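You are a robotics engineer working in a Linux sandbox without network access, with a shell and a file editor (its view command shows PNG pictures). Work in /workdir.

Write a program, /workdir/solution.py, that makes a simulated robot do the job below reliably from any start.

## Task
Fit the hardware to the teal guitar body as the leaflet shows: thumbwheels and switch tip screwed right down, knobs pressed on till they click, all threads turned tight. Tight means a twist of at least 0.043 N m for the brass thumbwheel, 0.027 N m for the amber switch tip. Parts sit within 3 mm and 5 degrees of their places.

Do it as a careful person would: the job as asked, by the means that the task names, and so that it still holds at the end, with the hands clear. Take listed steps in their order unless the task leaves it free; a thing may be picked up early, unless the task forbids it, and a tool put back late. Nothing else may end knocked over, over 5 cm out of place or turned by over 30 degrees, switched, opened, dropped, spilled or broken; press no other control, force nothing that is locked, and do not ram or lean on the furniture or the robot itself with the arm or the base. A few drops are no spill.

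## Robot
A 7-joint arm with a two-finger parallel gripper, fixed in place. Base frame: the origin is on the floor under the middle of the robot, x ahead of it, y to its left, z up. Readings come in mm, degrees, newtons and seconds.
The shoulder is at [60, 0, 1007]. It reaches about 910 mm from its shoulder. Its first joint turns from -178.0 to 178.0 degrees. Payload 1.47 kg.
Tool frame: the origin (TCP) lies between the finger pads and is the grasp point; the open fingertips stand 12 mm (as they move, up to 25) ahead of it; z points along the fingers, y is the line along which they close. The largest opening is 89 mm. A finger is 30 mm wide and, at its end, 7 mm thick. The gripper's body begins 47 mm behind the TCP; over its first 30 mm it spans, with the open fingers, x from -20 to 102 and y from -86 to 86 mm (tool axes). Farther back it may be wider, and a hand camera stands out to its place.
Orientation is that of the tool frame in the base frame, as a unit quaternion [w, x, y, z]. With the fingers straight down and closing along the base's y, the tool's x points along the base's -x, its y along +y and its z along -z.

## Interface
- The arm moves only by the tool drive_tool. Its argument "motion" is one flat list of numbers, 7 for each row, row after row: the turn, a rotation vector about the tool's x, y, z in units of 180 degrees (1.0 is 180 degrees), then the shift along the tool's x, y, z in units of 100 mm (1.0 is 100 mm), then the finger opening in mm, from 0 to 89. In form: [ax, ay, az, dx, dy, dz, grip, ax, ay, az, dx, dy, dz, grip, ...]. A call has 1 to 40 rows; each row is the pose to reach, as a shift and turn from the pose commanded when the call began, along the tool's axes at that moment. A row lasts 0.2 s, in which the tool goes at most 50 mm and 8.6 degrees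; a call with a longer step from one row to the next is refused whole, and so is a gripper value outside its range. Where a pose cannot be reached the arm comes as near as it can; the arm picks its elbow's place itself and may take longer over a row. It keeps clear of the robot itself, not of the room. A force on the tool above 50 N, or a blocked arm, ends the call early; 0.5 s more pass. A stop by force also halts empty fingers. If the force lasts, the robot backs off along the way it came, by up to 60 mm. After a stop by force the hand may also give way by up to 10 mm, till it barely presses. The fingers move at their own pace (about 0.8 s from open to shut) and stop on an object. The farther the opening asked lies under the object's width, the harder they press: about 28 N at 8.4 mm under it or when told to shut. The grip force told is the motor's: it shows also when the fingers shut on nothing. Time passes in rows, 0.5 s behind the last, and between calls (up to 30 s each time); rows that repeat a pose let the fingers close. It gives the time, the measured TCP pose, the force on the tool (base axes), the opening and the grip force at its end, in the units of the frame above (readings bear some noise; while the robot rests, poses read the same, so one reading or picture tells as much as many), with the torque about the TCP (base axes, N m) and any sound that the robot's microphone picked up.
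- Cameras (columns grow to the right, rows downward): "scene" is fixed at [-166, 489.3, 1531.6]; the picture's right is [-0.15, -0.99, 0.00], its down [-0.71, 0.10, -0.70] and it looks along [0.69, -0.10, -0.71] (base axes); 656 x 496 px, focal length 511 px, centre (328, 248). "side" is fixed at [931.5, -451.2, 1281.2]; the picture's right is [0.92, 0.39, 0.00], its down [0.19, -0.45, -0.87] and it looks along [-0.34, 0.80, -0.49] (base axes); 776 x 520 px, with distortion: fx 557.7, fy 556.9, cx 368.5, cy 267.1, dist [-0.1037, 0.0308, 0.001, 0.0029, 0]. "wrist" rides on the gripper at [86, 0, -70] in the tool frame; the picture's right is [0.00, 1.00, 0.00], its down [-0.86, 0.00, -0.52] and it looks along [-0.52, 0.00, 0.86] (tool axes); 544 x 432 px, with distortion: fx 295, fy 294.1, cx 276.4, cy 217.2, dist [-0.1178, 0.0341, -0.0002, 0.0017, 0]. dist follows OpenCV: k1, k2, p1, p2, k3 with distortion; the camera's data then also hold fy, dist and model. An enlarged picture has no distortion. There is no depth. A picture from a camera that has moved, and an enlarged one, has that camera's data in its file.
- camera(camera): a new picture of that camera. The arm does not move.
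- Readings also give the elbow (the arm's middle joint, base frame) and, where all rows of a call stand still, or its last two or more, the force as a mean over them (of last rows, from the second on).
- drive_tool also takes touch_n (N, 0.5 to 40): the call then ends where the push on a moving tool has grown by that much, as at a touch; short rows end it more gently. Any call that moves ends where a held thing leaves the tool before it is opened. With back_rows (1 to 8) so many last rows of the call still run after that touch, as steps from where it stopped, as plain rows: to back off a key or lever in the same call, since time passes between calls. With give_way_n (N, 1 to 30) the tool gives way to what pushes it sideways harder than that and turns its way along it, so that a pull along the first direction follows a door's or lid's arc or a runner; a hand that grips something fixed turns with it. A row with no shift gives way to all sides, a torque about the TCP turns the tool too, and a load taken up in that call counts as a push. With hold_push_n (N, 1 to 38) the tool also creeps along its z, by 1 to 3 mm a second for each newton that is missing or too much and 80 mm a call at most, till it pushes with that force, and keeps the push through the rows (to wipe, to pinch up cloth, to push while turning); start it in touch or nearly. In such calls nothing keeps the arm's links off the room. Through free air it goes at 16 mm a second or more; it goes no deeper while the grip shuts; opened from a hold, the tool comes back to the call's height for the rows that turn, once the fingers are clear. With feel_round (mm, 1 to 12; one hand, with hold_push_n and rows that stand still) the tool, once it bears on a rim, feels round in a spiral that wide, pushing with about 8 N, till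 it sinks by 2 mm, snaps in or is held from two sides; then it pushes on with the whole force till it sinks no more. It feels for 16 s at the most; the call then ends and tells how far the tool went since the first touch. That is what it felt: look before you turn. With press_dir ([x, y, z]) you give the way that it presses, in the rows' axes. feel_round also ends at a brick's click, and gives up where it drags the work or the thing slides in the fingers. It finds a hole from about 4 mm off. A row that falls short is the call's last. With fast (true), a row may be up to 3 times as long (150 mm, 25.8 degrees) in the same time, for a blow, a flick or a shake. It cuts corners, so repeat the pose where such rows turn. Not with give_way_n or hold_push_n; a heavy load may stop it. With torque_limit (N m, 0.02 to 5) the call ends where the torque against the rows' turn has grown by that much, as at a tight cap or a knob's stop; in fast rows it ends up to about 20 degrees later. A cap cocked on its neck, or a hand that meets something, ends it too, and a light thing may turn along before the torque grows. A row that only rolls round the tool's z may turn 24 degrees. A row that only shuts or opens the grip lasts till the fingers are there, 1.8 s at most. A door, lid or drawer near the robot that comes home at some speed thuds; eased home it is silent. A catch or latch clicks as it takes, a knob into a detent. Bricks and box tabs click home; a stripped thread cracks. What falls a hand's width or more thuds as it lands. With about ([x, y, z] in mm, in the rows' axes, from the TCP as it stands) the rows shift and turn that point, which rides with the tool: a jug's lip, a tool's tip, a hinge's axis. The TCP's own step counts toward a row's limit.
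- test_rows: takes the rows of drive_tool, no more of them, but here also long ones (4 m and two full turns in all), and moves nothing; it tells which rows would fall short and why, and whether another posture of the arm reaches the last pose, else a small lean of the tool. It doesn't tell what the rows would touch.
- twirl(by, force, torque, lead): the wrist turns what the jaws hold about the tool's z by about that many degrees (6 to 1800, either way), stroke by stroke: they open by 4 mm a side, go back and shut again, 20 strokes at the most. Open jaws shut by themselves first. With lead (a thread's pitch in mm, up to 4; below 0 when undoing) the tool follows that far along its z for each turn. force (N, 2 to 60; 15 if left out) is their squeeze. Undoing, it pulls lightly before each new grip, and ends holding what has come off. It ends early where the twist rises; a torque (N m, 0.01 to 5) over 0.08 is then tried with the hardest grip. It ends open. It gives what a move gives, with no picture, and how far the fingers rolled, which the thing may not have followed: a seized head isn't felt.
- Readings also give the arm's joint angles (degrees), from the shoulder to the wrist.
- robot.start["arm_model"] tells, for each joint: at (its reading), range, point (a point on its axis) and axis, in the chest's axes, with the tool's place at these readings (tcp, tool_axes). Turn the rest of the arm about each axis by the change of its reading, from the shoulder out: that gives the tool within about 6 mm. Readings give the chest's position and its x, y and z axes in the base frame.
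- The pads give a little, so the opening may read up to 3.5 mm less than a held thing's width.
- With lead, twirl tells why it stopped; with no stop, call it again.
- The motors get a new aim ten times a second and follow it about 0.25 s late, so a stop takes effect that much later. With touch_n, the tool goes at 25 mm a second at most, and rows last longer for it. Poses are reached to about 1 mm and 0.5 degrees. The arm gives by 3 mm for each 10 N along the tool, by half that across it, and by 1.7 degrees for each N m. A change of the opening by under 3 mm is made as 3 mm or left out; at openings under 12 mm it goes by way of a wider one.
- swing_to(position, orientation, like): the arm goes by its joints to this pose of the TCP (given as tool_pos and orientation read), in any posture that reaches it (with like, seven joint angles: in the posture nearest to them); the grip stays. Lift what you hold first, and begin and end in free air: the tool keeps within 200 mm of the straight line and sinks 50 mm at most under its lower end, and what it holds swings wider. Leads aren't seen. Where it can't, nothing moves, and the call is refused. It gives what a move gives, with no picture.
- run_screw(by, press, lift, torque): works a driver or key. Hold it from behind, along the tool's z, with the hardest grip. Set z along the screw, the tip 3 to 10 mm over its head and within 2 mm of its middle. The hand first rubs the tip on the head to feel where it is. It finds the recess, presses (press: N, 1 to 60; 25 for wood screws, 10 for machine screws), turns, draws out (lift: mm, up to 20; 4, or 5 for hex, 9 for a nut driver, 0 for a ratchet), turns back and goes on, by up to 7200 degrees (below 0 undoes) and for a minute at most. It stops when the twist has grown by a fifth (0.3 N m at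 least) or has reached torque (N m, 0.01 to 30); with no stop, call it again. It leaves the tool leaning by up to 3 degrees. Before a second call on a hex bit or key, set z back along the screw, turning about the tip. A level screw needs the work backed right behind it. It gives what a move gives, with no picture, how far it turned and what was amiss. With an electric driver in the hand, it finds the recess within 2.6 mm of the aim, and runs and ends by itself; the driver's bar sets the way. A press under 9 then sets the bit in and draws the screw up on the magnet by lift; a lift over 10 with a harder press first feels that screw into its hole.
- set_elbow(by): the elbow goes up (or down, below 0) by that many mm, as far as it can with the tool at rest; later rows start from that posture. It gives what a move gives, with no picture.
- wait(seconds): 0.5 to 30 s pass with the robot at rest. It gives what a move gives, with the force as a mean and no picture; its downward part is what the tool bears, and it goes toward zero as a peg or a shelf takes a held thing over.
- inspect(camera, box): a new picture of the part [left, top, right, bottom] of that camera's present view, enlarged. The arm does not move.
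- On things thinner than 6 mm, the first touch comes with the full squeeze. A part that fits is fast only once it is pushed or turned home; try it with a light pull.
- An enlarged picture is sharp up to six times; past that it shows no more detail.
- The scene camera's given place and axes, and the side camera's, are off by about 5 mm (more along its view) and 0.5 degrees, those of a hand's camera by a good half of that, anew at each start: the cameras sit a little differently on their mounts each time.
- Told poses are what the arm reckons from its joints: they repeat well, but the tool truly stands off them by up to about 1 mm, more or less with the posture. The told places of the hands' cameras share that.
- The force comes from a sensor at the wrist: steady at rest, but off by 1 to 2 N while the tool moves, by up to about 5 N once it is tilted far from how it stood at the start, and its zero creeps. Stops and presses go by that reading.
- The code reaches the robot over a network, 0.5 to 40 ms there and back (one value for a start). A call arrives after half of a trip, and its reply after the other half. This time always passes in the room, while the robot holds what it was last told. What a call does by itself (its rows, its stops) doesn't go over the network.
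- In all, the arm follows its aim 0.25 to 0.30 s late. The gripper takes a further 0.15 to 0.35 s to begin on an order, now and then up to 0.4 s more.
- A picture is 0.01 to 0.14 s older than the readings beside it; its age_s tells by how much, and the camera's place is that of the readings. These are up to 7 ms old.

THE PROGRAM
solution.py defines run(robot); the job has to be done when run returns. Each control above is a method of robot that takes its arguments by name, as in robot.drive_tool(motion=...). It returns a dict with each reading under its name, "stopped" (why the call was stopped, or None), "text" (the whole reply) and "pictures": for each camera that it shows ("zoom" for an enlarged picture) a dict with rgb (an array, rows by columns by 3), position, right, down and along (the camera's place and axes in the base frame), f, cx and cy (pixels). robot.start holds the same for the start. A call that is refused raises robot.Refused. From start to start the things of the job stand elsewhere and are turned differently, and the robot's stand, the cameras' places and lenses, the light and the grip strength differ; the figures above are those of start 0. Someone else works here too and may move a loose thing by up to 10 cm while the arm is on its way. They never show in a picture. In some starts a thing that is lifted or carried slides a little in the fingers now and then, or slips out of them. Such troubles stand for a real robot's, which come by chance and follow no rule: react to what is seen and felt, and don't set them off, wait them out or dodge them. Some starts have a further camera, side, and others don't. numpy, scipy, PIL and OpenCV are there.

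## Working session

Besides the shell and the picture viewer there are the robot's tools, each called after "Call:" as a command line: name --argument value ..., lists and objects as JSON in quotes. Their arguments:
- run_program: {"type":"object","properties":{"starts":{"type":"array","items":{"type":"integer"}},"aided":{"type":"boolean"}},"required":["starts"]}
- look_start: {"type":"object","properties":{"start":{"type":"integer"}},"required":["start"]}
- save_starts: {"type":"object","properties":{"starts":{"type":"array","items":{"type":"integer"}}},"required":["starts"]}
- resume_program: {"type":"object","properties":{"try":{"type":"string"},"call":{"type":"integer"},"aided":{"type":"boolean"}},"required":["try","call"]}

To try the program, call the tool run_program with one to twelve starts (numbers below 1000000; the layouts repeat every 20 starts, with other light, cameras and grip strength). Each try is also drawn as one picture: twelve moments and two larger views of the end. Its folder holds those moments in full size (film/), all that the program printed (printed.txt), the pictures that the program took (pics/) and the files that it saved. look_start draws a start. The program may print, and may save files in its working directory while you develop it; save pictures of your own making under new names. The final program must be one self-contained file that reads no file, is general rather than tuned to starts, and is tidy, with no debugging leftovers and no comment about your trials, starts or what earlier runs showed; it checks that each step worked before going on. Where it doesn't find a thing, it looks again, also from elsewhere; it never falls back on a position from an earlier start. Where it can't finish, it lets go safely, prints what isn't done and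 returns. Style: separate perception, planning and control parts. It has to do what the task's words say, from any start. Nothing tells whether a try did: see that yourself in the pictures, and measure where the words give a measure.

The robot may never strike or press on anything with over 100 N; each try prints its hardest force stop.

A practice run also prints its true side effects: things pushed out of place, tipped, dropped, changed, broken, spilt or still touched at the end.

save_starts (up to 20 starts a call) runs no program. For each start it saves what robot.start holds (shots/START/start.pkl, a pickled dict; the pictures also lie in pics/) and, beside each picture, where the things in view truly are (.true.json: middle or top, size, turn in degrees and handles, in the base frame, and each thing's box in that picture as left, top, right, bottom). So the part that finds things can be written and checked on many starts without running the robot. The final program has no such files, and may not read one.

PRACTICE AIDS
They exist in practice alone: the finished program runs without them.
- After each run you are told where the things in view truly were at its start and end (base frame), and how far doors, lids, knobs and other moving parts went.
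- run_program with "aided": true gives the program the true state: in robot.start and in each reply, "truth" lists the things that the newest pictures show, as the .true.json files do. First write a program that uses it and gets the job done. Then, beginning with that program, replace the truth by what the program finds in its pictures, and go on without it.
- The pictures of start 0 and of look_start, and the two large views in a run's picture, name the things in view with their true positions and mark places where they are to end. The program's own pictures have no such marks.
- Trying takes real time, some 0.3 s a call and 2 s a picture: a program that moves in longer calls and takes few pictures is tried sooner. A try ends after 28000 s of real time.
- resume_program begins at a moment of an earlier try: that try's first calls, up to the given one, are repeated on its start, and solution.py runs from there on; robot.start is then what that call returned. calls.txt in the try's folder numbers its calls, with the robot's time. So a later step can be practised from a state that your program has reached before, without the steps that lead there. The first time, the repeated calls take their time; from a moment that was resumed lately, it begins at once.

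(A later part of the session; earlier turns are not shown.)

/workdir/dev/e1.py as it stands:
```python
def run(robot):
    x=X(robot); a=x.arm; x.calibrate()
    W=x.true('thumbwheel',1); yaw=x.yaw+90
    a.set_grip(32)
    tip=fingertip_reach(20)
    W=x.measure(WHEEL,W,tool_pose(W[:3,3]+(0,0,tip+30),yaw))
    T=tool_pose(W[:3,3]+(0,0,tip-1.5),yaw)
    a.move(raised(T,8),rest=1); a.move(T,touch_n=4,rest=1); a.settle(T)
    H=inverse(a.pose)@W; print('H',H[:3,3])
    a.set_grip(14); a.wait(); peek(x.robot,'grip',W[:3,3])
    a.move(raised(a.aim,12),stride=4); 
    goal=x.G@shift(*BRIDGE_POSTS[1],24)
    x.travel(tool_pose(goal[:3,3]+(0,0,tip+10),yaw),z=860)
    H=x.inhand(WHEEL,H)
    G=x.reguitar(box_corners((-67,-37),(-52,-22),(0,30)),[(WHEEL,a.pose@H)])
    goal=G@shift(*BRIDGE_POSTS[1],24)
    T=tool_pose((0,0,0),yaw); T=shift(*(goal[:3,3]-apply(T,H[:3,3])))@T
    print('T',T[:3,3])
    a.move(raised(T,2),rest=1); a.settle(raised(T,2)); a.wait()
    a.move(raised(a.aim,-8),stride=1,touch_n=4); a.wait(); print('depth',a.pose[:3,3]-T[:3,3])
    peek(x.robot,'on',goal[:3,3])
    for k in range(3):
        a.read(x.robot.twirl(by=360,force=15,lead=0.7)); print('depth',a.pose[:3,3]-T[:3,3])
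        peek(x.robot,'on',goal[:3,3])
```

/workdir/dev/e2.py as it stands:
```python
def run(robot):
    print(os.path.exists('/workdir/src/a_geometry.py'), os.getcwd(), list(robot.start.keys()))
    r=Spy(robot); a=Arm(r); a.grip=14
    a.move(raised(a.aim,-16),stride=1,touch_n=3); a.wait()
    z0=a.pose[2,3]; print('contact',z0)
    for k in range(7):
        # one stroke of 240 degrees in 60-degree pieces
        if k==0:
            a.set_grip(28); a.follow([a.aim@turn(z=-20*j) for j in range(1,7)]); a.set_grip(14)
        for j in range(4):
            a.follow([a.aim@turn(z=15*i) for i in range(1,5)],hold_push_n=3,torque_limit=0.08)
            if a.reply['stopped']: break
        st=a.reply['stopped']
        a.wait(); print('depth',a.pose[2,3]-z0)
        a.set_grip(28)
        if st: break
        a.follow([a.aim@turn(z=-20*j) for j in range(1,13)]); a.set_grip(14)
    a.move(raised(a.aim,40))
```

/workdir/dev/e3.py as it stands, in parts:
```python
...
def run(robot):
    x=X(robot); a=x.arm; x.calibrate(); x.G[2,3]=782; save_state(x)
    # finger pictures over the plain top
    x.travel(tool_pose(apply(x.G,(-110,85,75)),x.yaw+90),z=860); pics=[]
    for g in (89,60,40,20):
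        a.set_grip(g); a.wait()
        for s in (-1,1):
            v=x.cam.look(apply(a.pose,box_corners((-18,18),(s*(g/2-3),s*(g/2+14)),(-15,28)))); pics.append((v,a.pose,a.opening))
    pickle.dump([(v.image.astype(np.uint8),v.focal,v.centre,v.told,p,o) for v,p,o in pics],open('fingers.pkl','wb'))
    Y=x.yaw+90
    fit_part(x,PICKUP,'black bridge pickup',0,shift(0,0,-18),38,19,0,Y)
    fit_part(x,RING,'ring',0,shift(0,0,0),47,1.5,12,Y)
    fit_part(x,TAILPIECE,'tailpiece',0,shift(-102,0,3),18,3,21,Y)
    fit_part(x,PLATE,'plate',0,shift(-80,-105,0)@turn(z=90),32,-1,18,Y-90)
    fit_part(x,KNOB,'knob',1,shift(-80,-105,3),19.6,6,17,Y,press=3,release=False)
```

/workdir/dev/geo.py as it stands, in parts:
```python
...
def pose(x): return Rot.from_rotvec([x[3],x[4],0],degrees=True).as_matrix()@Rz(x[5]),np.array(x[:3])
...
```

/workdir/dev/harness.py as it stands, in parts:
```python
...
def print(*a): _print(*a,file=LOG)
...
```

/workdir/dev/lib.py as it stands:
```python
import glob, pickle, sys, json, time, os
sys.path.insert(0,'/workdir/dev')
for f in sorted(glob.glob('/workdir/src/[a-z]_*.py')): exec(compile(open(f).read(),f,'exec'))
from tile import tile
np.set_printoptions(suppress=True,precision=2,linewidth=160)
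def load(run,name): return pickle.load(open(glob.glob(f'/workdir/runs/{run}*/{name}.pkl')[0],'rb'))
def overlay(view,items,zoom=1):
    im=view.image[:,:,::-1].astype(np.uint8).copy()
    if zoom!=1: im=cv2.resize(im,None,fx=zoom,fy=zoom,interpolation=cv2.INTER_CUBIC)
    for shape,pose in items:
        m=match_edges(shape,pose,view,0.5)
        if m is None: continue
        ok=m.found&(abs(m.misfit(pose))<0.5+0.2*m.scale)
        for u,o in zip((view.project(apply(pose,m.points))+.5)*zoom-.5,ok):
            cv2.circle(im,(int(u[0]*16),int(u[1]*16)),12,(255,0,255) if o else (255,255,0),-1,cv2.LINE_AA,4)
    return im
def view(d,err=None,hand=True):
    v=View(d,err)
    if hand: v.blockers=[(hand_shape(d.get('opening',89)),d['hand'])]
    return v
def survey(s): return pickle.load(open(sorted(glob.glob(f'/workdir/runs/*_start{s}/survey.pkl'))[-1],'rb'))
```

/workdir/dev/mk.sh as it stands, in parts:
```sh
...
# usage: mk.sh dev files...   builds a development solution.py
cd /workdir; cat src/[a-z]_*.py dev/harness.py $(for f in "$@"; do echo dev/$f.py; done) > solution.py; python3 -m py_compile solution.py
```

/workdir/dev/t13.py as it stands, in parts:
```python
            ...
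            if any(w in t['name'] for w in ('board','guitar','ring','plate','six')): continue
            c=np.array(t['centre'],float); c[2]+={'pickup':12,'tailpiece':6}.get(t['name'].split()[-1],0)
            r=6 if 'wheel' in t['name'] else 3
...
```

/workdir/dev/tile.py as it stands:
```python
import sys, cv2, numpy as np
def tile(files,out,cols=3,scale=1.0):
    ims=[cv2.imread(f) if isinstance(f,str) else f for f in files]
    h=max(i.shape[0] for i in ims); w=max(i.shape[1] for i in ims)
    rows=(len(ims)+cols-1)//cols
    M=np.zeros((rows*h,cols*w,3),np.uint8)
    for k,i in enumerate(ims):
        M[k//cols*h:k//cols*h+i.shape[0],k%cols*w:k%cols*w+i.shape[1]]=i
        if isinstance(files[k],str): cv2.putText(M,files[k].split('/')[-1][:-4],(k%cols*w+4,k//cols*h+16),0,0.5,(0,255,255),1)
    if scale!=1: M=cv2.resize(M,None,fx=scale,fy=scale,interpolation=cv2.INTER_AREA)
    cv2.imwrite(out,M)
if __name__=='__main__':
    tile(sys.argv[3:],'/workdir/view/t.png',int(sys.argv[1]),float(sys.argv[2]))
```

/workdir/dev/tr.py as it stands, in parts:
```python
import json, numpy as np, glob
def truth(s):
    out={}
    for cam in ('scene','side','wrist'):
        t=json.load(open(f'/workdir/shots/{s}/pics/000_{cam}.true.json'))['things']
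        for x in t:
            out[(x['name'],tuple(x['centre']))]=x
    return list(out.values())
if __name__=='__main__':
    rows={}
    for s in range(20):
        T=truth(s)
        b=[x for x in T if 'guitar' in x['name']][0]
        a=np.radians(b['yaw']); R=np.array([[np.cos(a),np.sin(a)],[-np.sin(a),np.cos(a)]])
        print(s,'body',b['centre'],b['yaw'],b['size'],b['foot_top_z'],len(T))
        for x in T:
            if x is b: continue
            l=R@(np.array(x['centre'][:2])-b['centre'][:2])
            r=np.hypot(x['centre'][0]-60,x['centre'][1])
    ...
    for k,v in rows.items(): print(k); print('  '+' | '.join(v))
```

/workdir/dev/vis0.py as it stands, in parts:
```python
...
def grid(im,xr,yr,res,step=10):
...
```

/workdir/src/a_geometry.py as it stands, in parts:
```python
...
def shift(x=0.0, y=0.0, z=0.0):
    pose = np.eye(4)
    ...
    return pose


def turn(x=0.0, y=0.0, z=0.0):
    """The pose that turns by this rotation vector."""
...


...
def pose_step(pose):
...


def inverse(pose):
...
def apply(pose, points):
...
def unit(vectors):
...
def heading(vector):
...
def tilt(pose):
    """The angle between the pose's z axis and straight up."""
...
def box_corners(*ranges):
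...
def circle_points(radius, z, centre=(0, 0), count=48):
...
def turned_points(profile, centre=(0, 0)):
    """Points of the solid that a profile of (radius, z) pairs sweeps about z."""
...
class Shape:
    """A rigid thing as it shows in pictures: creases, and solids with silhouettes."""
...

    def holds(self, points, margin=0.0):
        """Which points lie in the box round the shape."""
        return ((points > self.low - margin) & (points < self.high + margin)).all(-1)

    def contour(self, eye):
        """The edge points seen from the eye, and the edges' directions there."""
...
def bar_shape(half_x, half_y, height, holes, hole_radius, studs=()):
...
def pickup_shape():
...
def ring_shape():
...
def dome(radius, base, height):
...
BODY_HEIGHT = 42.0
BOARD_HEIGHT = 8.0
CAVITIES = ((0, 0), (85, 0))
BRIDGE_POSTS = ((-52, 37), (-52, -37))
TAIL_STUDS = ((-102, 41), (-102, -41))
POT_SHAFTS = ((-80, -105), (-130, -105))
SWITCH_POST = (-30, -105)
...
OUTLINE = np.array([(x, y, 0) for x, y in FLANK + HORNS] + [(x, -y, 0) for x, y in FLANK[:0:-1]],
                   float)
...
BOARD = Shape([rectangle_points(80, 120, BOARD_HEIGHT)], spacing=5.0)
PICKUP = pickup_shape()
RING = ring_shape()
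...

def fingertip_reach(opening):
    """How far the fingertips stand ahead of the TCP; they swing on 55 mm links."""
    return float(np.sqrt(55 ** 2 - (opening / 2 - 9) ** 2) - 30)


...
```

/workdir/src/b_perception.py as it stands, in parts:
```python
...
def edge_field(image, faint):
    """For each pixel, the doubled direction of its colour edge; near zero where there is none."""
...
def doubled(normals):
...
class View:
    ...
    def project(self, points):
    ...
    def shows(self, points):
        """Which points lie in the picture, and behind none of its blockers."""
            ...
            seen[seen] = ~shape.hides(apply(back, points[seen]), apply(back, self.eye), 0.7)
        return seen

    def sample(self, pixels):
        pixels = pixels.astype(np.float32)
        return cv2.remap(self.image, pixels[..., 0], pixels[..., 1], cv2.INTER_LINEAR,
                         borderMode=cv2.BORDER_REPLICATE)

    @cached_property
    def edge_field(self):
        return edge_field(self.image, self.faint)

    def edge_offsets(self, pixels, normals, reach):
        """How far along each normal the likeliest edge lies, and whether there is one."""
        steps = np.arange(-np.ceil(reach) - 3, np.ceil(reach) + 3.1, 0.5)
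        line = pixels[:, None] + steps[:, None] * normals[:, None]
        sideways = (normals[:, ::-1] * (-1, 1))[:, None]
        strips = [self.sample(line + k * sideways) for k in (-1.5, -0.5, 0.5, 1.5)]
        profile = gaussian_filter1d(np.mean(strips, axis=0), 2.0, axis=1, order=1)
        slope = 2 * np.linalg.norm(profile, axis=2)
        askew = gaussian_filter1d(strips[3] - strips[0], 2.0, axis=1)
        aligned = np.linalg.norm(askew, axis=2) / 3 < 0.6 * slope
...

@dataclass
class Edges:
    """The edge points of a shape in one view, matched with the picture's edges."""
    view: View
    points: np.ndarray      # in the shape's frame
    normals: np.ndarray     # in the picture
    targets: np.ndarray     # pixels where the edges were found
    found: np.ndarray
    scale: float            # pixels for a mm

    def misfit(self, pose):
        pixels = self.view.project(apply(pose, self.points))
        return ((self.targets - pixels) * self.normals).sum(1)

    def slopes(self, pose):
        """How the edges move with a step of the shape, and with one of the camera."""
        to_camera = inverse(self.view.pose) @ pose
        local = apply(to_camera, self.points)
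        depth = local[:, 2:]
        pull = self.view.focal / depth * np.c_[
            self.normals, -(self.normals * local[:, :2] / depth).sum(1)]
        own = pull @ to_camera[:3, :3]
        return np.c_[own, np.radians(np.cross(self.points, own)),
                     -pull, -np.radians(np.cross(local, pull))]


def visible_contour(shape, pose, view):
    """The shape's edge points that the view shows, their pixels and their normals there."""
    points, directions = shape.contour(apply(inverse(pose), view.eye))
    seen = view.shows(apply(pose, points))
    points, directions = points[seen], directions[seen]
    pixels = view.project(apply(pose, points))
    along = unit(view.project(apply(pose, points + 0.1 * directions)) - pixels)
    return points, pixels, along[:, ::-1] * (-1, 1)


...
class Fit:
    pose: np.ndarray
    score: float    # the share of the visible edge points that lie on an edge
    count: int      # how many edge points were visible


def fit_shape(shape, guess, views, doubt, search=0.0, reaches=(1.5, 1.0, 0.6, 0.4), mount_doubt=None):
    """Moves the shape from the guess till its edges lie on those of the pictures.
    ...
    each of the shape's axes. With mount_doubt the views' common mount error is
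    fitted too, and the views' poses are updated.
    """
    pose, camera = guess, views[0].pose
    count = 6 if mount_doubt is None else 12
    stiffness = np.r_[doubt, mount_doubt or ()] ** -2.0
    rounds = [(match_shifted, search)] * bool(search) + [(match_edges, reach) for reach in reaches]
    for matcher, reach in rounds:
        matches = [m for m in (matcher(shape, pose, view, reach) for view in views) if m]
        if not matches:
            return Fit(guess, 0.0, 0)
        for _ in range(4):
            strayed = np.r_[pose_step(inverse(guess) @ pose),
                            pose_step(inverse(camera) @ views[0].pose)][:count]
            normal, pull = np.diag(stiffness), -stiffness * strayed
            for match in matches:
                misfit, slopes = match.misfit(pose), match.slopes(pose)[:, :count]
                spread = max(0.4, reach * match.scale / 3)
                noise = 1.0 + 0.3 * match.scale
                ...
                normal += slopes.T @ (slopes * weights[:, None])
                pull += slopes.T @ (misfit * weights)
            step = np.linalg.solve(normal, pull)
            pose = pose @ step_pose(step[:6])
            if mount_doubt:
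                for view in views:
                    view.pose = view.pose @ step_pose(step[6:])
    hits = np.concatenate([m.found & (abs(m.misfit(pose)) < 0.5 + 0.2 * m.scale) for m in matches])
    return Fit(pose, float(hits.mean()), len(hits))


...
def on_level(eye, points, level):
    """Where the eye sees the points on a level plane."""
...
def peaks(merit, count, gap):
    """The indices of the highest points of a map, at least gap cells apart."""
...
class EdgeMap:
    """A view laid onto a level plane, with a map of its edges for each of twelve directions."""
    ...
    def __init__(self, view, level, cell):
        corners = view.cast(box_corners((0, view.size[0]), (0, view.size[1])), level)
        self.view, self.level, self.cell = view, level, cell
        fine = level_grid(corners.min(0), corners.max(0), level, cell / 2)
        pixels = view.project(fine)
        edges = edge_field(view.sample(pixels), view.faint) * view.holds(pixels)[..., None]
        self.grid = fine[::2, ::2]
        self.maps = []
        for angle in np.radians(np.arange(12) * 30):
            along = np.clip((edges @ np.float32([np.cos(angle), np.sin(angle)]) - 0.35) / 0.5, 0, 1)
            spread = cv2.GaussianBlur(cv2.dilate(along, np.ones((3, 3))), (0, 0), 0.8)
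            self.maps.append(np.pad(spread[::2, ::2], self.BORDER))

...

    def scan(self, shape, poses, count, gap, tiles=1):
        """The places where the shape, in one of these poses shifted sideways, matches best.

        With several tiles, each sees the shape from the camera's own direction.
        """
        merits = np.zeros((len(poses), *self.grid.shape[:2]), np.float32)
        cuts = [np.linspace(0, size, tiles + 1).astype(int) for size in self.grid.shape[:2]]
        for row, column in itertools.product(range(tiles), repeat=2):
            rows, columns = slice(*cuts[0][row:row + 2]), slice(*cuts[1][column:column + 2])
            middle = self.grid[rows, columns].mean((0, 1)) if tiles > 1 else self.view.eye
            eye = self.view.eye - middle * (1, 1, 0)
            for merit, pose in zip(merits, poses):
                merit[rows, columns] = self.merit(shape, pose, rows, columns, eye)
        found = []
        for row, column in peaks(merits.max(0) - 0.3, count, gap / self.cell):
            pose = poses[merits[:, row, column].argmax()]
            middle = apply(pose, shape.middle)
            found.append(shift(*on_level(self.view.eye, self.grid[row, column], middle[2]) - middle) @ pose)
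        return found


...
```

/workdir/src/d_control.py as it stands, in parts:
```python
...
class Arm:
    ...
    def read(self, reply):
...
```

```bash
cd /workdir && python3 - <<'E'
p='src/a_geometry.py'; s=open(p).read()
a=s.index('PICKUP = pickup_shape()'); b=s.index('def fingertip_reach')
s=s[:a]+'''

@dataclass(frozen=True)
class Hold:
    """Two parallel faces by which the fingers can take a part."""
    width: float            # from one face to the other
    length: float
    heights: tuple          # from where to where the faces reach over the part's underside
    lengthwise: bool = False    # the fingers close along the part's y, not along its x
    offset: float = 0.0     # from the part's middle, along the line of closing
    cost: float = 0.0


@dataclass(frozen=True, eq=False)
class Kind:
    """A kind of part. Its frame lies in the middle of its underside, with y along its length."""
    name: str
    colour: str
    shape: Shape
    holds: tuple
    entry: float            # how high over the guitar's top it meets its posts or its rim,
    rest: float             # how high it comes to rest when it is put on,
    home: float             # and how high it ends
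    round: bool = False
    rack: float = 0.0       # how high over the board it may be laid out, on a peg or rails
    twist: float = 0.0      # the twist in N m at which its thread is tight
    clicks: bool = False

    @property
    def spins(self):
        """The turns about its z axis that leave the part as it is."""
        return [turn(z=angle) for angle in range(0, 360, 15 if self.round else 180)]

    @property
    def rolls(self):
        return self.round and self.shape.high[2] > self.shape.high[0]


def pickup_kind(name, colour):
    holds = Hold(38, 66, (2, 24)), Hold(70, 34, (2, 24), lengthwise=True, cost=0.6)
    return Kind(name, colour, pickup_shape(), holds, entry=0, rest=-12, home=-12)


BLACK_PICKUP = pickup_kind('black pickup', 'black')
GOLD_PICKUP = pickup_kind('gold pickup', 'gold')
RING = Kind('pickup ring', 'grey', ring_shape(),
            (Hold(47, 92, (0, 7.4)), Hold(10.2, 24, (0, 7.4), True, offset=40.85, cost=2.0)),
            entry=14.5, rest=0, home=0)
BRIDGE = Kind('bridge', 'grey',
              bar_shape(6.9, 43.9, 10.7, (-37, 37), 2.8,
                        [box_corners((-2, 2), (y - 3.8, y + 3.8), (10.7, 14.2))
                         for y in 10.4 * (np.arange(6) - 2.5)]),
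              (Hold(14, 88, (0, 10.7)),), entry=24, rest=9, home=9)
TAILPIECE = Kind('tailpiece', 'grey', bar_shape(8.9, 50.9, 12.9, (-41, 41), 4.3),
                 (Hold(18, 102, (0, 12.9)),), entry=21, rest=3, home=3)
PLATE = Kind('control plate', 'grey', bar_shape(16, 70, 3, (-50, 0, 50), 5.25),
             (Hold(32, 140, (0, 3)),), entry=18, rest=0, home=0, rack=8)
WHEEL = Kind('thumbwheel', 'gold',
             Shape([circle_points(10, 5), circle_points(2.2, 5)],
                   [turned_points([(10, 0), (10, 5)])], spacing=1.0),
             (Hold(20, 4, (0, 5)),), entry=24, rest=7, home=4, round=True, rack=7, twist=0.043)
TIP = Kind('switch tip', 'amber',
           Shape([], [turned_points([(6, 0)] + dome(6, 13.2, 6.1))], spacing=0.7),
           (Hold(12, 4, (0, 13.2)),), entry=18, rest=10.5, home=8, round=True, twist=0.027)
KNOB = Kind('knob', 'black',
            Shape([], [turned_points([(9.8, 0), (9.8, 14)] + dome(9.6, 15, 3.9))], spacing=1.0),
            (Hold(19.6, 4, (0, 14)),), entry=17, rest=5, home=3.5, round=True, clicks=True)


@dataclass(frozen=True)
class Step:
    """A step of the leaflet: a part, and its place in the guitar's frame."""
    kind: Kind
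    place: tuple
    yaw: float = 0.0

    def seat(self, height):
        return shift(*self.place, height) @ turn(z=self.yaw)


STEPS = [*(Step(WHEEL, post) for post in BRIDGE_POSTS),
         Step(BLACK_PICKUP, CAVITIES[0]), Step(GOLD_PICKUP, CAVITIES[1]),
         *(Step(RING, cavity) for cavity in CAVITIES),
         Step(BRIDGE, (BRIDGE_POSTS[0][0], 0)), Step(TAILPIECE, (TAIL_STUDS[0][0], 0)),
         Step(PLATE, POT_SHAFTS[0], 90), Step(TIP, SWITCH_POST),
         *(Step(KNOB, shaft) for shaft in POT_SHAFTS)]


'''+s[b:]
s=s.replace('''    def holds(self, points, margin=0.0):
        """Which points lie in the box round the shape."""
        return ((points > self.low - margin) & (points < self.high + margin)).all(-1)
''','''    @cached_property
    def core(self):
        """Points well inside the solids."""
        return np.vstack([(s.centre + 0.6 * (s.points - s.centre))[::1 + len(s.points) // 40]
                          for s in self.solids])
''')
open(p,'w').write(s)

p='src/b_perception.py'; s=open(p).read()
s=s.replace('''    def scan(self, shape, poses, count, gap, tiles=1):''','''    def scan(self, shape, poses, count, gap, tiles=1, allowed=True):''')
s=s.replace("peaks(merits.max(0) - 0.3, count","peaks(merits.max(0) * allowed - 0.3, count")
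s=s.replace('''        edges = edge_field(view.sample(pixels), view.faint) * view.holds(pixels)[..., None]
        self.grid = fine[::2, ::2]
''','''        colours = view.sample(pixels)
        edges = edge_field(colours, view.faint) * view.holds(pixels)[..., None]
        self.grid = fine[::2, ::2]
        self.colours = cv2.blur(colours, (7, 7))[::2, ::2]
''')
s=s.replace('''    count: int      # how many edge points were visible
''','''    seen: float     # the share of the edge points that were visible, in the best view
''')
s=s.replace("return Fit(guess, 0.0, 0)","return Fit(guess, 0.0, 0.0)")
s=s.replace("return Fit(pose, float(hits.mean()), len(hits))","return Fit(pose, float(hits.mean()), max(m.seen for m in matches))")
s=s.replace('''    scale: float            # pixels for a mm

    def misfit''','''    scale: float            # pixels for a mm
    seen: float             # the share of the contour that the view shows

    def misfit''')
a=s.index('def visible_contour'); b=s.index('@dataclass\nclass Fit')
s=s[:a]+'''def visible_edges(shape, pose, view):
    """The shape's edge points that the view shows, each matched with its own pixel."""
    points, directions = shape.contour(apply(inverse(pose), view.eye))
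    seen = view.shows(apply(pose, points))
    if seen.sum() < 6:
        return None
    points, directions = points[seen], directions[seen]
    pixels = view.project(apply(pose, points))
    along = unit(view.project(apply(pose, points + 0.1 * directions)) - pixels)
    scale = view.focal / np.median(apply(inverse(view.pose) @ pose, points)[:, 2])
    return Edges(view, points, along[:, ::-1] * (-1, 1), pixels, seen[seen], scale, seen.mean())


def match_edges(edges, reach):
    """Matches each edge point with the likeliest edge within reach."""
    offsets, edges.found = edges.view.edge_offsets(edges.targets, edges.normals,
                                                   max(1.5, reach * edges.scale))
    edges.targets = edges.targets + offsets[:, None] * edges.normals
    return edges


def match_shifted(edges, reach):
    """Matches the whole contour at once, at the shift in the picture that suits it best."""
    radius = reach * edges.scale
    stride = max(1.0, radius / 12)
    steps = np.arange(-12, 13) * stride
    shifts = np.array([s for s in itertools.product(steps, steps) if np.hypot(*s) <= radius])
    places = (edges.targets + shifts[:, None]).astype(np.float32)
    found = cv2.remap(cv2.GaussianBlur(edges.view.edge_field, (0, 0), stride),
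                      places[..., 0], places[..., 1], cv2.INTER_LINEAR)
    merit = (found * doubled(edges.normals)).sum((1, 2))
    merit *= 1 - 0.15 * (shifts ** 2).sum(1) / radius ** 2
    edges.targets = edges.targets + shifts[merit.argmax()]
    return edges


'''+s[b:]
s=s.replace("matches = [m for m in (matcher(shape, pose, view, reach) for view in views) if m]",
"visible = [visible_edges(shape, pose, view) for view in views]\n        matches = [matcher(edges, reach) for edges in visible if edges]")
s+='''

def find_board(views, level):
    """The pose of the board that the views show, or None."""
    poses = [shift(z=level) @ turn(z=yaw) for yaw in range(0, 180, 2)]
    guesses = [guess for view in views
               for guess in EdgeMap(view, level + BOARD_HEIGHT, 3.0).scan(BOARD, poses, 2, 20)]
    fits = [fit_shape(BOARD, guess, views, (5, 5, 0.3, 0.1, 0.1, 2), reaches=(5, 3, 2, 1))
            for guess in guesses]
    best = max(fits, key=lambda fit: fit.score, default=None)
    return best.pose if best and best.score > 0.45 else None


def has_colour(colour, rgb):
    high, low = rgb.max(-1), rgb.min(-1)
    return {'grey': low > 0.45 * high,
            'black': (low > 0.48 * high) & (high < 150),
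            'gold': (rgb[..., 2] < 0.55 * rgb[..., 0]) | (high > 225),
            'amber': rgb[..., 2] < 0.36 * rgb[..., 0]}[colour]


def shows_colour(kind, pose, view):
    points = apply(pose, kind.shape.core)
    points = points[view.shows(points)]
    return len(points) > 0 and has_colour(
        kind.colour, np.median(view.sample(view.project(points)[None])[0], axis=0))


def footprint(shape, pose):
    """The outline of the shape from above."""
    points = np.vstack([solid.points for solid in shape.solids] or [shape.points])
    return cv2.convexHull(np.float32(apply(pose, points)[:, :2]))


@dataclass(eq=False)
class Thing:
    kind: Kind
    pose: np.ndarray
    score: float = 1.0

    @property
    def middle(self):
        return apply(self.pose, self.kind.shape.middle)

    def overlaps(self, other):
        outlines = [footprint(thing.kind.shape, thing.pose) for thing in (self, other)]
        return cv2.intersectConvexConvex(*outlines)[0] > 0.3 * min(map(cv2.contourArea, outlines))


def resting_poses(kind, level):
    """The ways in which a part can lie on a level surface."""
    size = kind.shape.high - kind.shape.low
    if not kind.round:
        yaws = np.linspace(0, 180, int(size[1] / 2.3), endpoint=False)
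        return [shift(z=level) @ turn(z=yaw) for yaw in yaws]
    lying = [shift(z=level + size[0] / 2) @ turn(z=yaw) @ turn(x=90) for yaw in range(0, 360, 20)]
    return [shift(z=level)] + lying * kind.rolls


def other_starts(kind, pose):
    """Poses that look much like this one from above."""
    if not kind.round:
        turns = [turn(x=a) for a in (-10, 10)] + [turn(y=a) for a in (-24, -12, 12, 24)]
    elif tilt(pose) > 45:
        turns = [turn(y=a) for a in range(30, 360, 30)]
    else:
        turns = []
    pivot = shift(*kind.shape.middle)
    return [pose @ pivot @ turned @ inverse(pivot) for turned in turns]


def fit_part(kind, guess, views, levels, search=6.0):
    """Fits a part near the guess, as lying flat on one of the levels wherever that suits."""
    def fit(start, doubt, search):
        return fit_shape(kind.shape, start, views, doubt, search, (2.0, 1.3, 0.8, 0.5))

    lying = kind.round and tilt(guess) > 45
    loose = (4, 4, 4, 3, 12, 0.01) if lying else (4, 4, 4, 2, 2, 0.01) if kind.round else (4, 4, 4, 6, 8, 4)
    best = fit(guess, loose, search)
    for start in other_starts(kind, guess):
        if best.score < 0.9:
            best = max(best, fit(start, loose, search), key=lambda found: found.score)
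    if not lying and tilt(best.pose) < 6:
        level = min(levels, key=lambda level: abs(level - best.pose[2, 3]))
        middle = on_level(views[-1].eye, apply(best.pose, kind.shape.middle), level + kind.shape.middle[2])
        flat = fit(shift(*middle[:2], level) @ turn(z=heading(best.pose[:3, 0])),
                   (2, 2, 0.15, 0.05, 0.05, loose[5]), 0.0)
        if flat.score > best.score - 0.05:
            return flat
    return best


class Bench:
    """What is known of the guitar, the boards and the parts."""
    SURE, POSSIBLE = 0.75, 0.6

    def __init__(self, guitar):
        self.guitar = guitar
        self.leaflet = guitar       # the guitar's first pose; the leaflet stands behind that
        self.boards = []
        self.loose = []
        self.fitted = {}            # for each step, its part's pose in the guitar's frame
        self.refuted = []           # sightings that a closer look did not bear out

    @property
    def table(self):
        return self.guitar[2, 3] - BODY_HEIGHT

    def levels(self, kind):
        return self.table + np.array([0, BOARD_HEIGHT, BOARD_HEIGHT + kind.rack, BODY_HEIGHT])

    def mounted(self):
        return [Thing(step.kind, self.guitar @ pose) for step, pose in self.fitted.items()]

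    def best(self, kind):
        """The most promising loose part of a kind, or None."""
        return max((thing for thing in self.loose if thing.kind is kind),
                   key=lambda thing: thing.score, default=None)

    def lacks(self, kind):
        needed = sum(step.kind is kind and step not in self.fitted for step in STEPS)
        return sum(thing.kind is kind and thing.score > self.SURE for thing in self.loose) < needed

    def update(self, view):
        """Forgets the parts that have left their places in the view, and adds those that it shows."""
        self.loose = [thing for thing in self.loose if not self.is_gone(thing, view)]
        kinds = [kind for kind in dict.fromkeys(step.kind for step in STEPS) if self.lacks(kind)]
        things = self.loose + (self.sightings(kinds, view) if kinds else [])
        self.loose = []
        for thing in sorted(things, key=lambda thing: thing.score - 0.2 * thing.kind.round, reverse=True):
            rivals = self.mounted() + [t for t in self.refuted if t.kind is thing.kind] + self.loose
            if not any(thing.overlaps(rival) for rival in rivals):
                self.loose.append(thing)

    def is_gone(self, thing, view):
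        fit = fit_shape(thing.kind.shape, thing.pose, [view], (2, 2, 2, 3, 3, 2), search=4)
        return fit.seen > 0.8 and (fit.score < 0.5 or not shows_colour(thing.kind, fit.pose, view))

    def sightings(self, kinds, view):
        """The parts of these kinds that the view seems to show, beside the guitar and on it."""
        found = []
        for on_guitar, level in ((False, self.table + BOARD_HEIGHT / 2), (True, self.guitar[2, 3])):
            edges = EdgeMap(view, level + 12, 1.5)
            body = np.zeros(edges.grid.shape[:2], np.uint8)
            corners = (apply(self.guitar, OUTLINE) - edges.grid[0, 0])[:, :2] / edges.cell
            region = cv2.fillPoly(body, [np.int32(corners)], 1) == on_guitar
            for kind in kinds if region.any() else ():
                poses = resting_poses(kind, level)
                if kind.rack and not on_guitar:
                    poses += resting_poses(kind, self.table + BOARD_HEIGHT + kind.rack)
                allowed = region & (has_colour(kind.colour, edges.colours) | (kind.colour == 'grey'))
                tiles = 3 if kind.round or kind.shape.high[2] > 20 else 1
                for guess in edges.scan(kind.shape, poses, 4, 15, tiles, allowed):
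                    found += self.checked(kind, guess, view)
        return found

    def checked(self, kind, guess, view):
        """The part at the guess, in a list, if its edges and its colour are there."""
        if not (kind is RING or shows_colour(kind, guess, view)):
            return []
        fit = fit_part(kind, guess, [view], self.levels(kind))
        score = fit.score - 0.3 * (1 - fit.seen)
        good = score > self.POSSIBLE and shows_colour(kind, fit.pose, view)
        return [Thing(kind, fit.pose, score)] if good else []
'''
open(p,'w').write(s)
for p in ('dev/lib.py','dev/harness.py'):
    s=open(p).read()
    s=s.replace("m=match_edges(shape,pose,view,0.5)\n        if m is None: continue","m=visible_edges(shape,pose,view)\n        if m is None: continue\n        m=match_edges(m,0.5)")
    open(p,'w').write(s)
E
cat > dev/t14.py <<'E'
from lib import *
from tr import truth
KEY={'black pickup':'black bridge','gold pickup':'gold','pickup ring':'ring','bridge':'six','tailpiece':'tail','control plate':'plate','thumbwheel':'wheel','switch tip':'tip','knob':'knob'}
def report(b,T):
    out=[]; used=set()
    for t in b.loose:
        c=[x for x in T if KEY[t.kind.name] in x['name']]; near=min(c,key=lambda x:np.hypot(*(t.middle-x['centre'])[:2])); e=t.middle-near['centre']
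        if np.hypot(*e[:2])>8: out.append(f"FALSE {t.kind.name} {t.score:.2f} {t.middle.round()}"); continue
        used.add(id(near))
        if np.hypot(*e[:2])>2.2 or abs(e[2])>3 or abs(tilt(t.pose)-near['tilt'])>4 or t.score<0.72: out.append(f"{t.kind.name} {t.score:.2f} e{e.round(1)} t{tilt(t.pose):.0f}/{near['tilt']}")
    out+=['MISSED '+x['name'] for x in T if id(x) not in used and not any(w in x['name'] for w in ('board','guitar'))]
    return out
if __name__=='__main__':
  for s in map(int,sys.argv[1:]):
    d=survey(s); T=truth(s%20); b=Bench(d['G']); t0=time.time(); V=[view(vd,d['error']) for vd in d['survey']]
    for v in V: b.update(v)
    bs=[find_board(V[k:k+2],b.table) for k in (0,2)]
    print(s,f'{time.time()-t0:.0f}s',report(b,T),[None if x is None else pose_step(inverse(b.guitar)@x)[[0,1,5]].round().tolist() for x in bs],flush=True)
E
cd dev; export OMP_NUM_THREADS=1; (python3 t14.py 20 21 22 23 24 25 26 27 > /tmp/a.txt 2>&1 &  python3 t14.py 28 29 30 31 34 37 38 39 > /tmp/b.txt 2>&1; wait); cat /tmp/a.txt /tmp/b.txt
```

```text
Traceback (most recent call last):
  File "/workdir/dev/t14.py", line 16, in <module>
    for v in V: b.update(v)
                ~~~~~~~~^^^
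  File "/workdir/src/b_perception.py", line 427, in update
    things = self.loose + (self.sightings(kinds, view) if kinds else [])
                           ~~~~~~~~~~~~~~^^^^^^^^^^^^^
  File "/workdir/src/b_perception.py", line 447, in sightings
    poses = resting_poses(kind, level)
  File "/workdir/src/b_perception.py", line 356, in resting_poses
    return [shift(z=level)] + lying * kind.rolls
                              ~~~~~~^~~~~~~~~~~~
TypeError: can't multiply sequence by non-int of type 'numpy.bool'
Traceback (most recent call last):
  File "/workdir/dev/t14.py", line 16, in <module>
    for v in V: b.update(v)
                ~~~~~~~~^^^
  File "/workdir/src/b_perception.py", line 427, in update
    things = self.loose + (self.sightings(kinds, view) if kinds else [])
                           ~~~~~~~~~~~~~~^^^^^^^^^^^^^
  File "/workdir/src/b_perception.py", line 447, in sightings
    poses = resting_poses(kind, level)
  File "/workdir/src/b_perception.py", line 356, in resting_poses
    return [shift(z=level)] + lying * kind.rolls
                              ~~~~~~^~~~~~~~~~~~
TypeError: can't multiply sequence by non-int of type 'numpy.bool'
```

```bash
cd /workdir && sed -i 's/return \[shift(z=level)\] + lying \* kind.rolls/return [shift(z=level)] + (lying if kind.rolls else [])/' src/b_perception.py && cat > dev/par.sh <<'E'
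#!/bin/bash
cd /workdir/dev; export OMP_NUM_THREADS=1
python3 $1.py 20 21 22 23 24 25 26 27 > /tmp/a.txt 2>&1 &  python3 $1.py 28 29 30 31 34 37 38 39 > /tmp/b.txt 2>&1; wait; cat /tmp/a.txt /tmp/b.txt
E
chmod +x dev/par.sh; dev/par.sh t14
```

```text
20 21s ['knob 0.91 e[-2.5  0.3 -7.5] t0/0'] [[351.0, 21.0, -179.0], [-306.0, -11.0, -176.0]]
21 18s ['gold pickup 0.86 e[ 0.4  0.4 -1.3] t6/0', 'tailpiece 0.82 e[-2.   0.  -1.5] t15/0', 'knob 0.97 e[-4.2  0.9 -7.6] t0/0', 'switch tip 0.85 e[-2.1 -1.9 -4.1] t90/90'] [[354.0, -7.0, -179.0], [-313.0, 1.0, 174.0]]
22 23s ['tailpiece 0.88 e[ 0.7  0.7 -1.3] t8/0', 'switch tip 0.87 e[-1.2 -2.2 -3. ] t90/90'] [[338.0, -11.0, -180.0], [-313.0, 27.0, 178.0]]
23 28s ['tailpiece 0.90 e[-1.2 -0.6 -4.7] t5/0', 'black pickup 0.90 e[-1.1  0.3 -3.2] t0/0', 'pickup ring 0.81 e[-0.6 -0.7 -0.6] t7/0', 'pickup ring 0.81 e[-0.6 -2.6 -2.3] t10/7', 'gold pickup 0.80 e[ 0.5 -0.1 -4.2] t4/0', 'bridge 0.76 e[ 0.6 -0.2 -2.7] t11/0', 'switch tip 0.95 e[-0.  -1.9 -4.7] t2/0', 'FALSE control plate 0.61 [253. 470. 759.]'] [[344.0, -5.0, 180.0], [-321.0, -20.0, 178.0]]
24 21s ['tailpiece 0.86 e[-1.8 -0.3 -0. ] t17/0', 'gold pickup 0.81 e[ 0.8  0.3 -2.7] t6/0', 'knob 0.82 e[ 0.2  1.6 -3.9] t1/0', 'FALSE tailpiece 0.60 [ 364. -380.  748.]', 'switch tip 0.69 e[ 0.4 -2.  -7.7] t0/0'] [[341.0, 0.0, 178.0], [-326.0, 11.0, -179.0]]
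25 23s ['pickup ring 0.79 e[ 1.7 -1.3 -2.9] t14/0', 'switch tip 0.91 e[-1.1 -3.6 -1.5] t90/90'] [[345.0, -4.0, 180.0], [-316.0, -18.0, -175.0]]
26 25s ['black pickup 0.96 e[-0.1  2.2 -1.6] t0/0', 'pickup ring 0.89 e[ 0.1  0.8 -0.2] t7/0', 'knob 1.00 e[-3.4 -2.6 -7.4] t0/0', 'knob 0.89 e[-2.7  1.4 -7.4] t0/0', 'FALSE tailpiece 0.64 [768. -33. 749.]', 'FALSE tailpiece 0.61 [847.  40. 750.]'] [[339.0, 8.0, 177.0], [-313.0, -2.0, -175.0]]
27 24s ['black pickup 0.97 e[-0.2  1.2 -2.2] t4/0', 'pickup ring 0.89 e[-0.1 -0.2 -0.9] t9/0', 'pickup ring 0.82 e[-0.3  0.2 -0.7] t7/0', 'knob 1.00 e[-3.5 -3.  -7.6] t0/0', 'bridge 0.71 e[ 0.3  2.7 -7.7] t16/0', 'knob 0.88 e[-2.   0.1 -7.6] t0/0'] [[344.0, -4.0, -180.0], [-316.0, -8.0, -173.0]]
28 22s ['black pickup 0.93 e[-0.8  1.2 -3.1] t4/0', 'control plate 0.85 e[-1.3 -0.4 -4.1] t28/0', 'FALSE tailpiece 0.67 [595.  -5. 754.]'] [[339.0, 10.0, 177.0], [-324.0, -8.0, 180.0]]
29 21s ['pickup ring 0.88 e[-0.2 -0.4 -1.9] t10/0', 'gold pickup 0.87 e[ 0.3 -1.1 -3.1] t1/0', 'switch tip 0.90 e[ 1.5 -1.6 -7.3] t0/0'] [[344.0, -13.0, 178.0], [-315.0, -4.0, 180.0]]
30 28s ['tailpiece 0.90 e[-1.   1.3 -0.4] t5/0', 'pickup ring 0.88 e[ 0.1  0.7 -4.2] t11/0', 'black pickup 0.84 e[-1.6  2.2 -3. ] t21/21', 'bridge 0.82 e[-0.5  2.3 -5.4] t3/0', 'knob 0.98 e[-3.9 -2.5 -8.3] t0/0', 'gold pickup 0.74 e[-0.3  1.  -3.9] t14/14'] [[346.0, 12.0, -179.0], [-316.0, -5.0, -180.0]]
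31 20s ['black pickup 0.97 e[-1.   0.5 -3. ] t2/0', 'gold pickup 0.84 e[ 1.4 -0.7 -4. ] t0/0', 'tailpiece 0.78 e[-1.6 -1.8 -0.7] t15/0', 'pickup ring 0.75 e[ -3.8  -3.  -11.8] t20/0', 'knob 0.88 e[-3.9 -1.2 -7.5] t0/0', 'switch tip 0.85 e[ 0.5 -1.8 -7.3] t0/0', 'MISSED brass thumbwheel'] [[340.0, -26.0, 176.0], [-323.0, 22.0, 170.0]]
34 24s ['tailpiece 0.89 e[ 0.3  0.8 -2.1] t6/0', 'gold pickup 0.84 e[ 0.7  0.2 -3.1] t0/0'] [[358.0, 36.0, 164.0], [-301.0, 21.0, 179.0]]
37 19s ['bridge 0.88 e[ 0.1 -0.9 -1.9] t5/0', 'tailpiece 0.84 e[ 3.5 -1.9 -5.3] t18/0', 'knob 0.79 e[ 4.  -0.1  4.5] t92/87'] [[352.0, 36.0, -179.0], [-316.0, 8.0, -179.0]]
38 28s ['switch tip 0.89 e[-0.  -1.7 -7.8] t0/0', 'FALSE gold pickup 0.66 [768. 143. 761.]', 'MISSED gold neck pickup', 'MISSED six-saddle bridge', 'MISSED black dome knob'] [[343.0, -5.0, 180.0], [-316.0, -15.0, -179.0]]
39 25s ['pickup ring 0.87 e[ 0.2 -0.  -0.3] t10/0', 'pickup ring 0.86 e[ 0.3  0.  -0.9] t12/0', 'tailpiece 0.85 e[ 0.3  1.1 -0.9] t6/0', 'gold pickup 0.77 e[-0.1  2.  -1.2] t8/0'] [[347.0, 23.0, -176.0], [-319.0, 1.0, -177.0]]
```

```bash
cd /workdir/dev && cat > t15.py <<'E'
from lib import *
from tr import truth
ims=[]
for s,name,j in ((31,'wheel',0),(31,'wheel',1),(38,'six',0),(38,'knob',0),(37,'knob',0),(38,'gold',0)):
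    d=survey(s); t=[x for x in truth(s%20) if name in x['name']][j]
    for k in ((0,1) if name=='gold' else (2,3)):
        v=view(d['survey'][k],d['error']); u=v.project(np.array(t['centre'],float)); Z=6 if name in('wheel','knob') else 2
        im=cv2.copyMakeBorder(overlay(v,[],Z),160,160,160,160,0); u=(u*Z).astype(int).clip(0); ims.append(im[u[1]:u[1]+320,u[0]:u[0]+320])
        print(s,name,k,v.sample(v.project(circle_points(4,t['centre'][2],t['centre'][:2],8))[None])[0].mean(0),v.faint)
tile(ims,'/workdir/view/t.png',4,0.9)
E
python3 t15.py
```

```text
31 wheel 2 [188.36 128.85  31.17] 3.0
31 wheel 3 [200.55 200.22 199.46] 3.0
31 wheel 2 [145.84  95.17  21.68] 3.0
31 wheel 3 [197.02 187.08 113.77] 3.0
38 six 2 [183.38 149.79  96.46] 2.4
38 six 3 [233.32 223.06 185.48] 2.4
38 knob 2 [80.24 70.46 57.11] 2.4
38 knob 3 [84.11 73.13 59.17] 2.4
37 knob 2 [97.45 84.58 68.6 ] 2.7
37 knob 3 [92.29 79.15 63.67] 2.7
38 gold 0 [164.49 109.36  30.54] 2.4
38 gold 1 [174.44 116.86  30.97] 2.4
```

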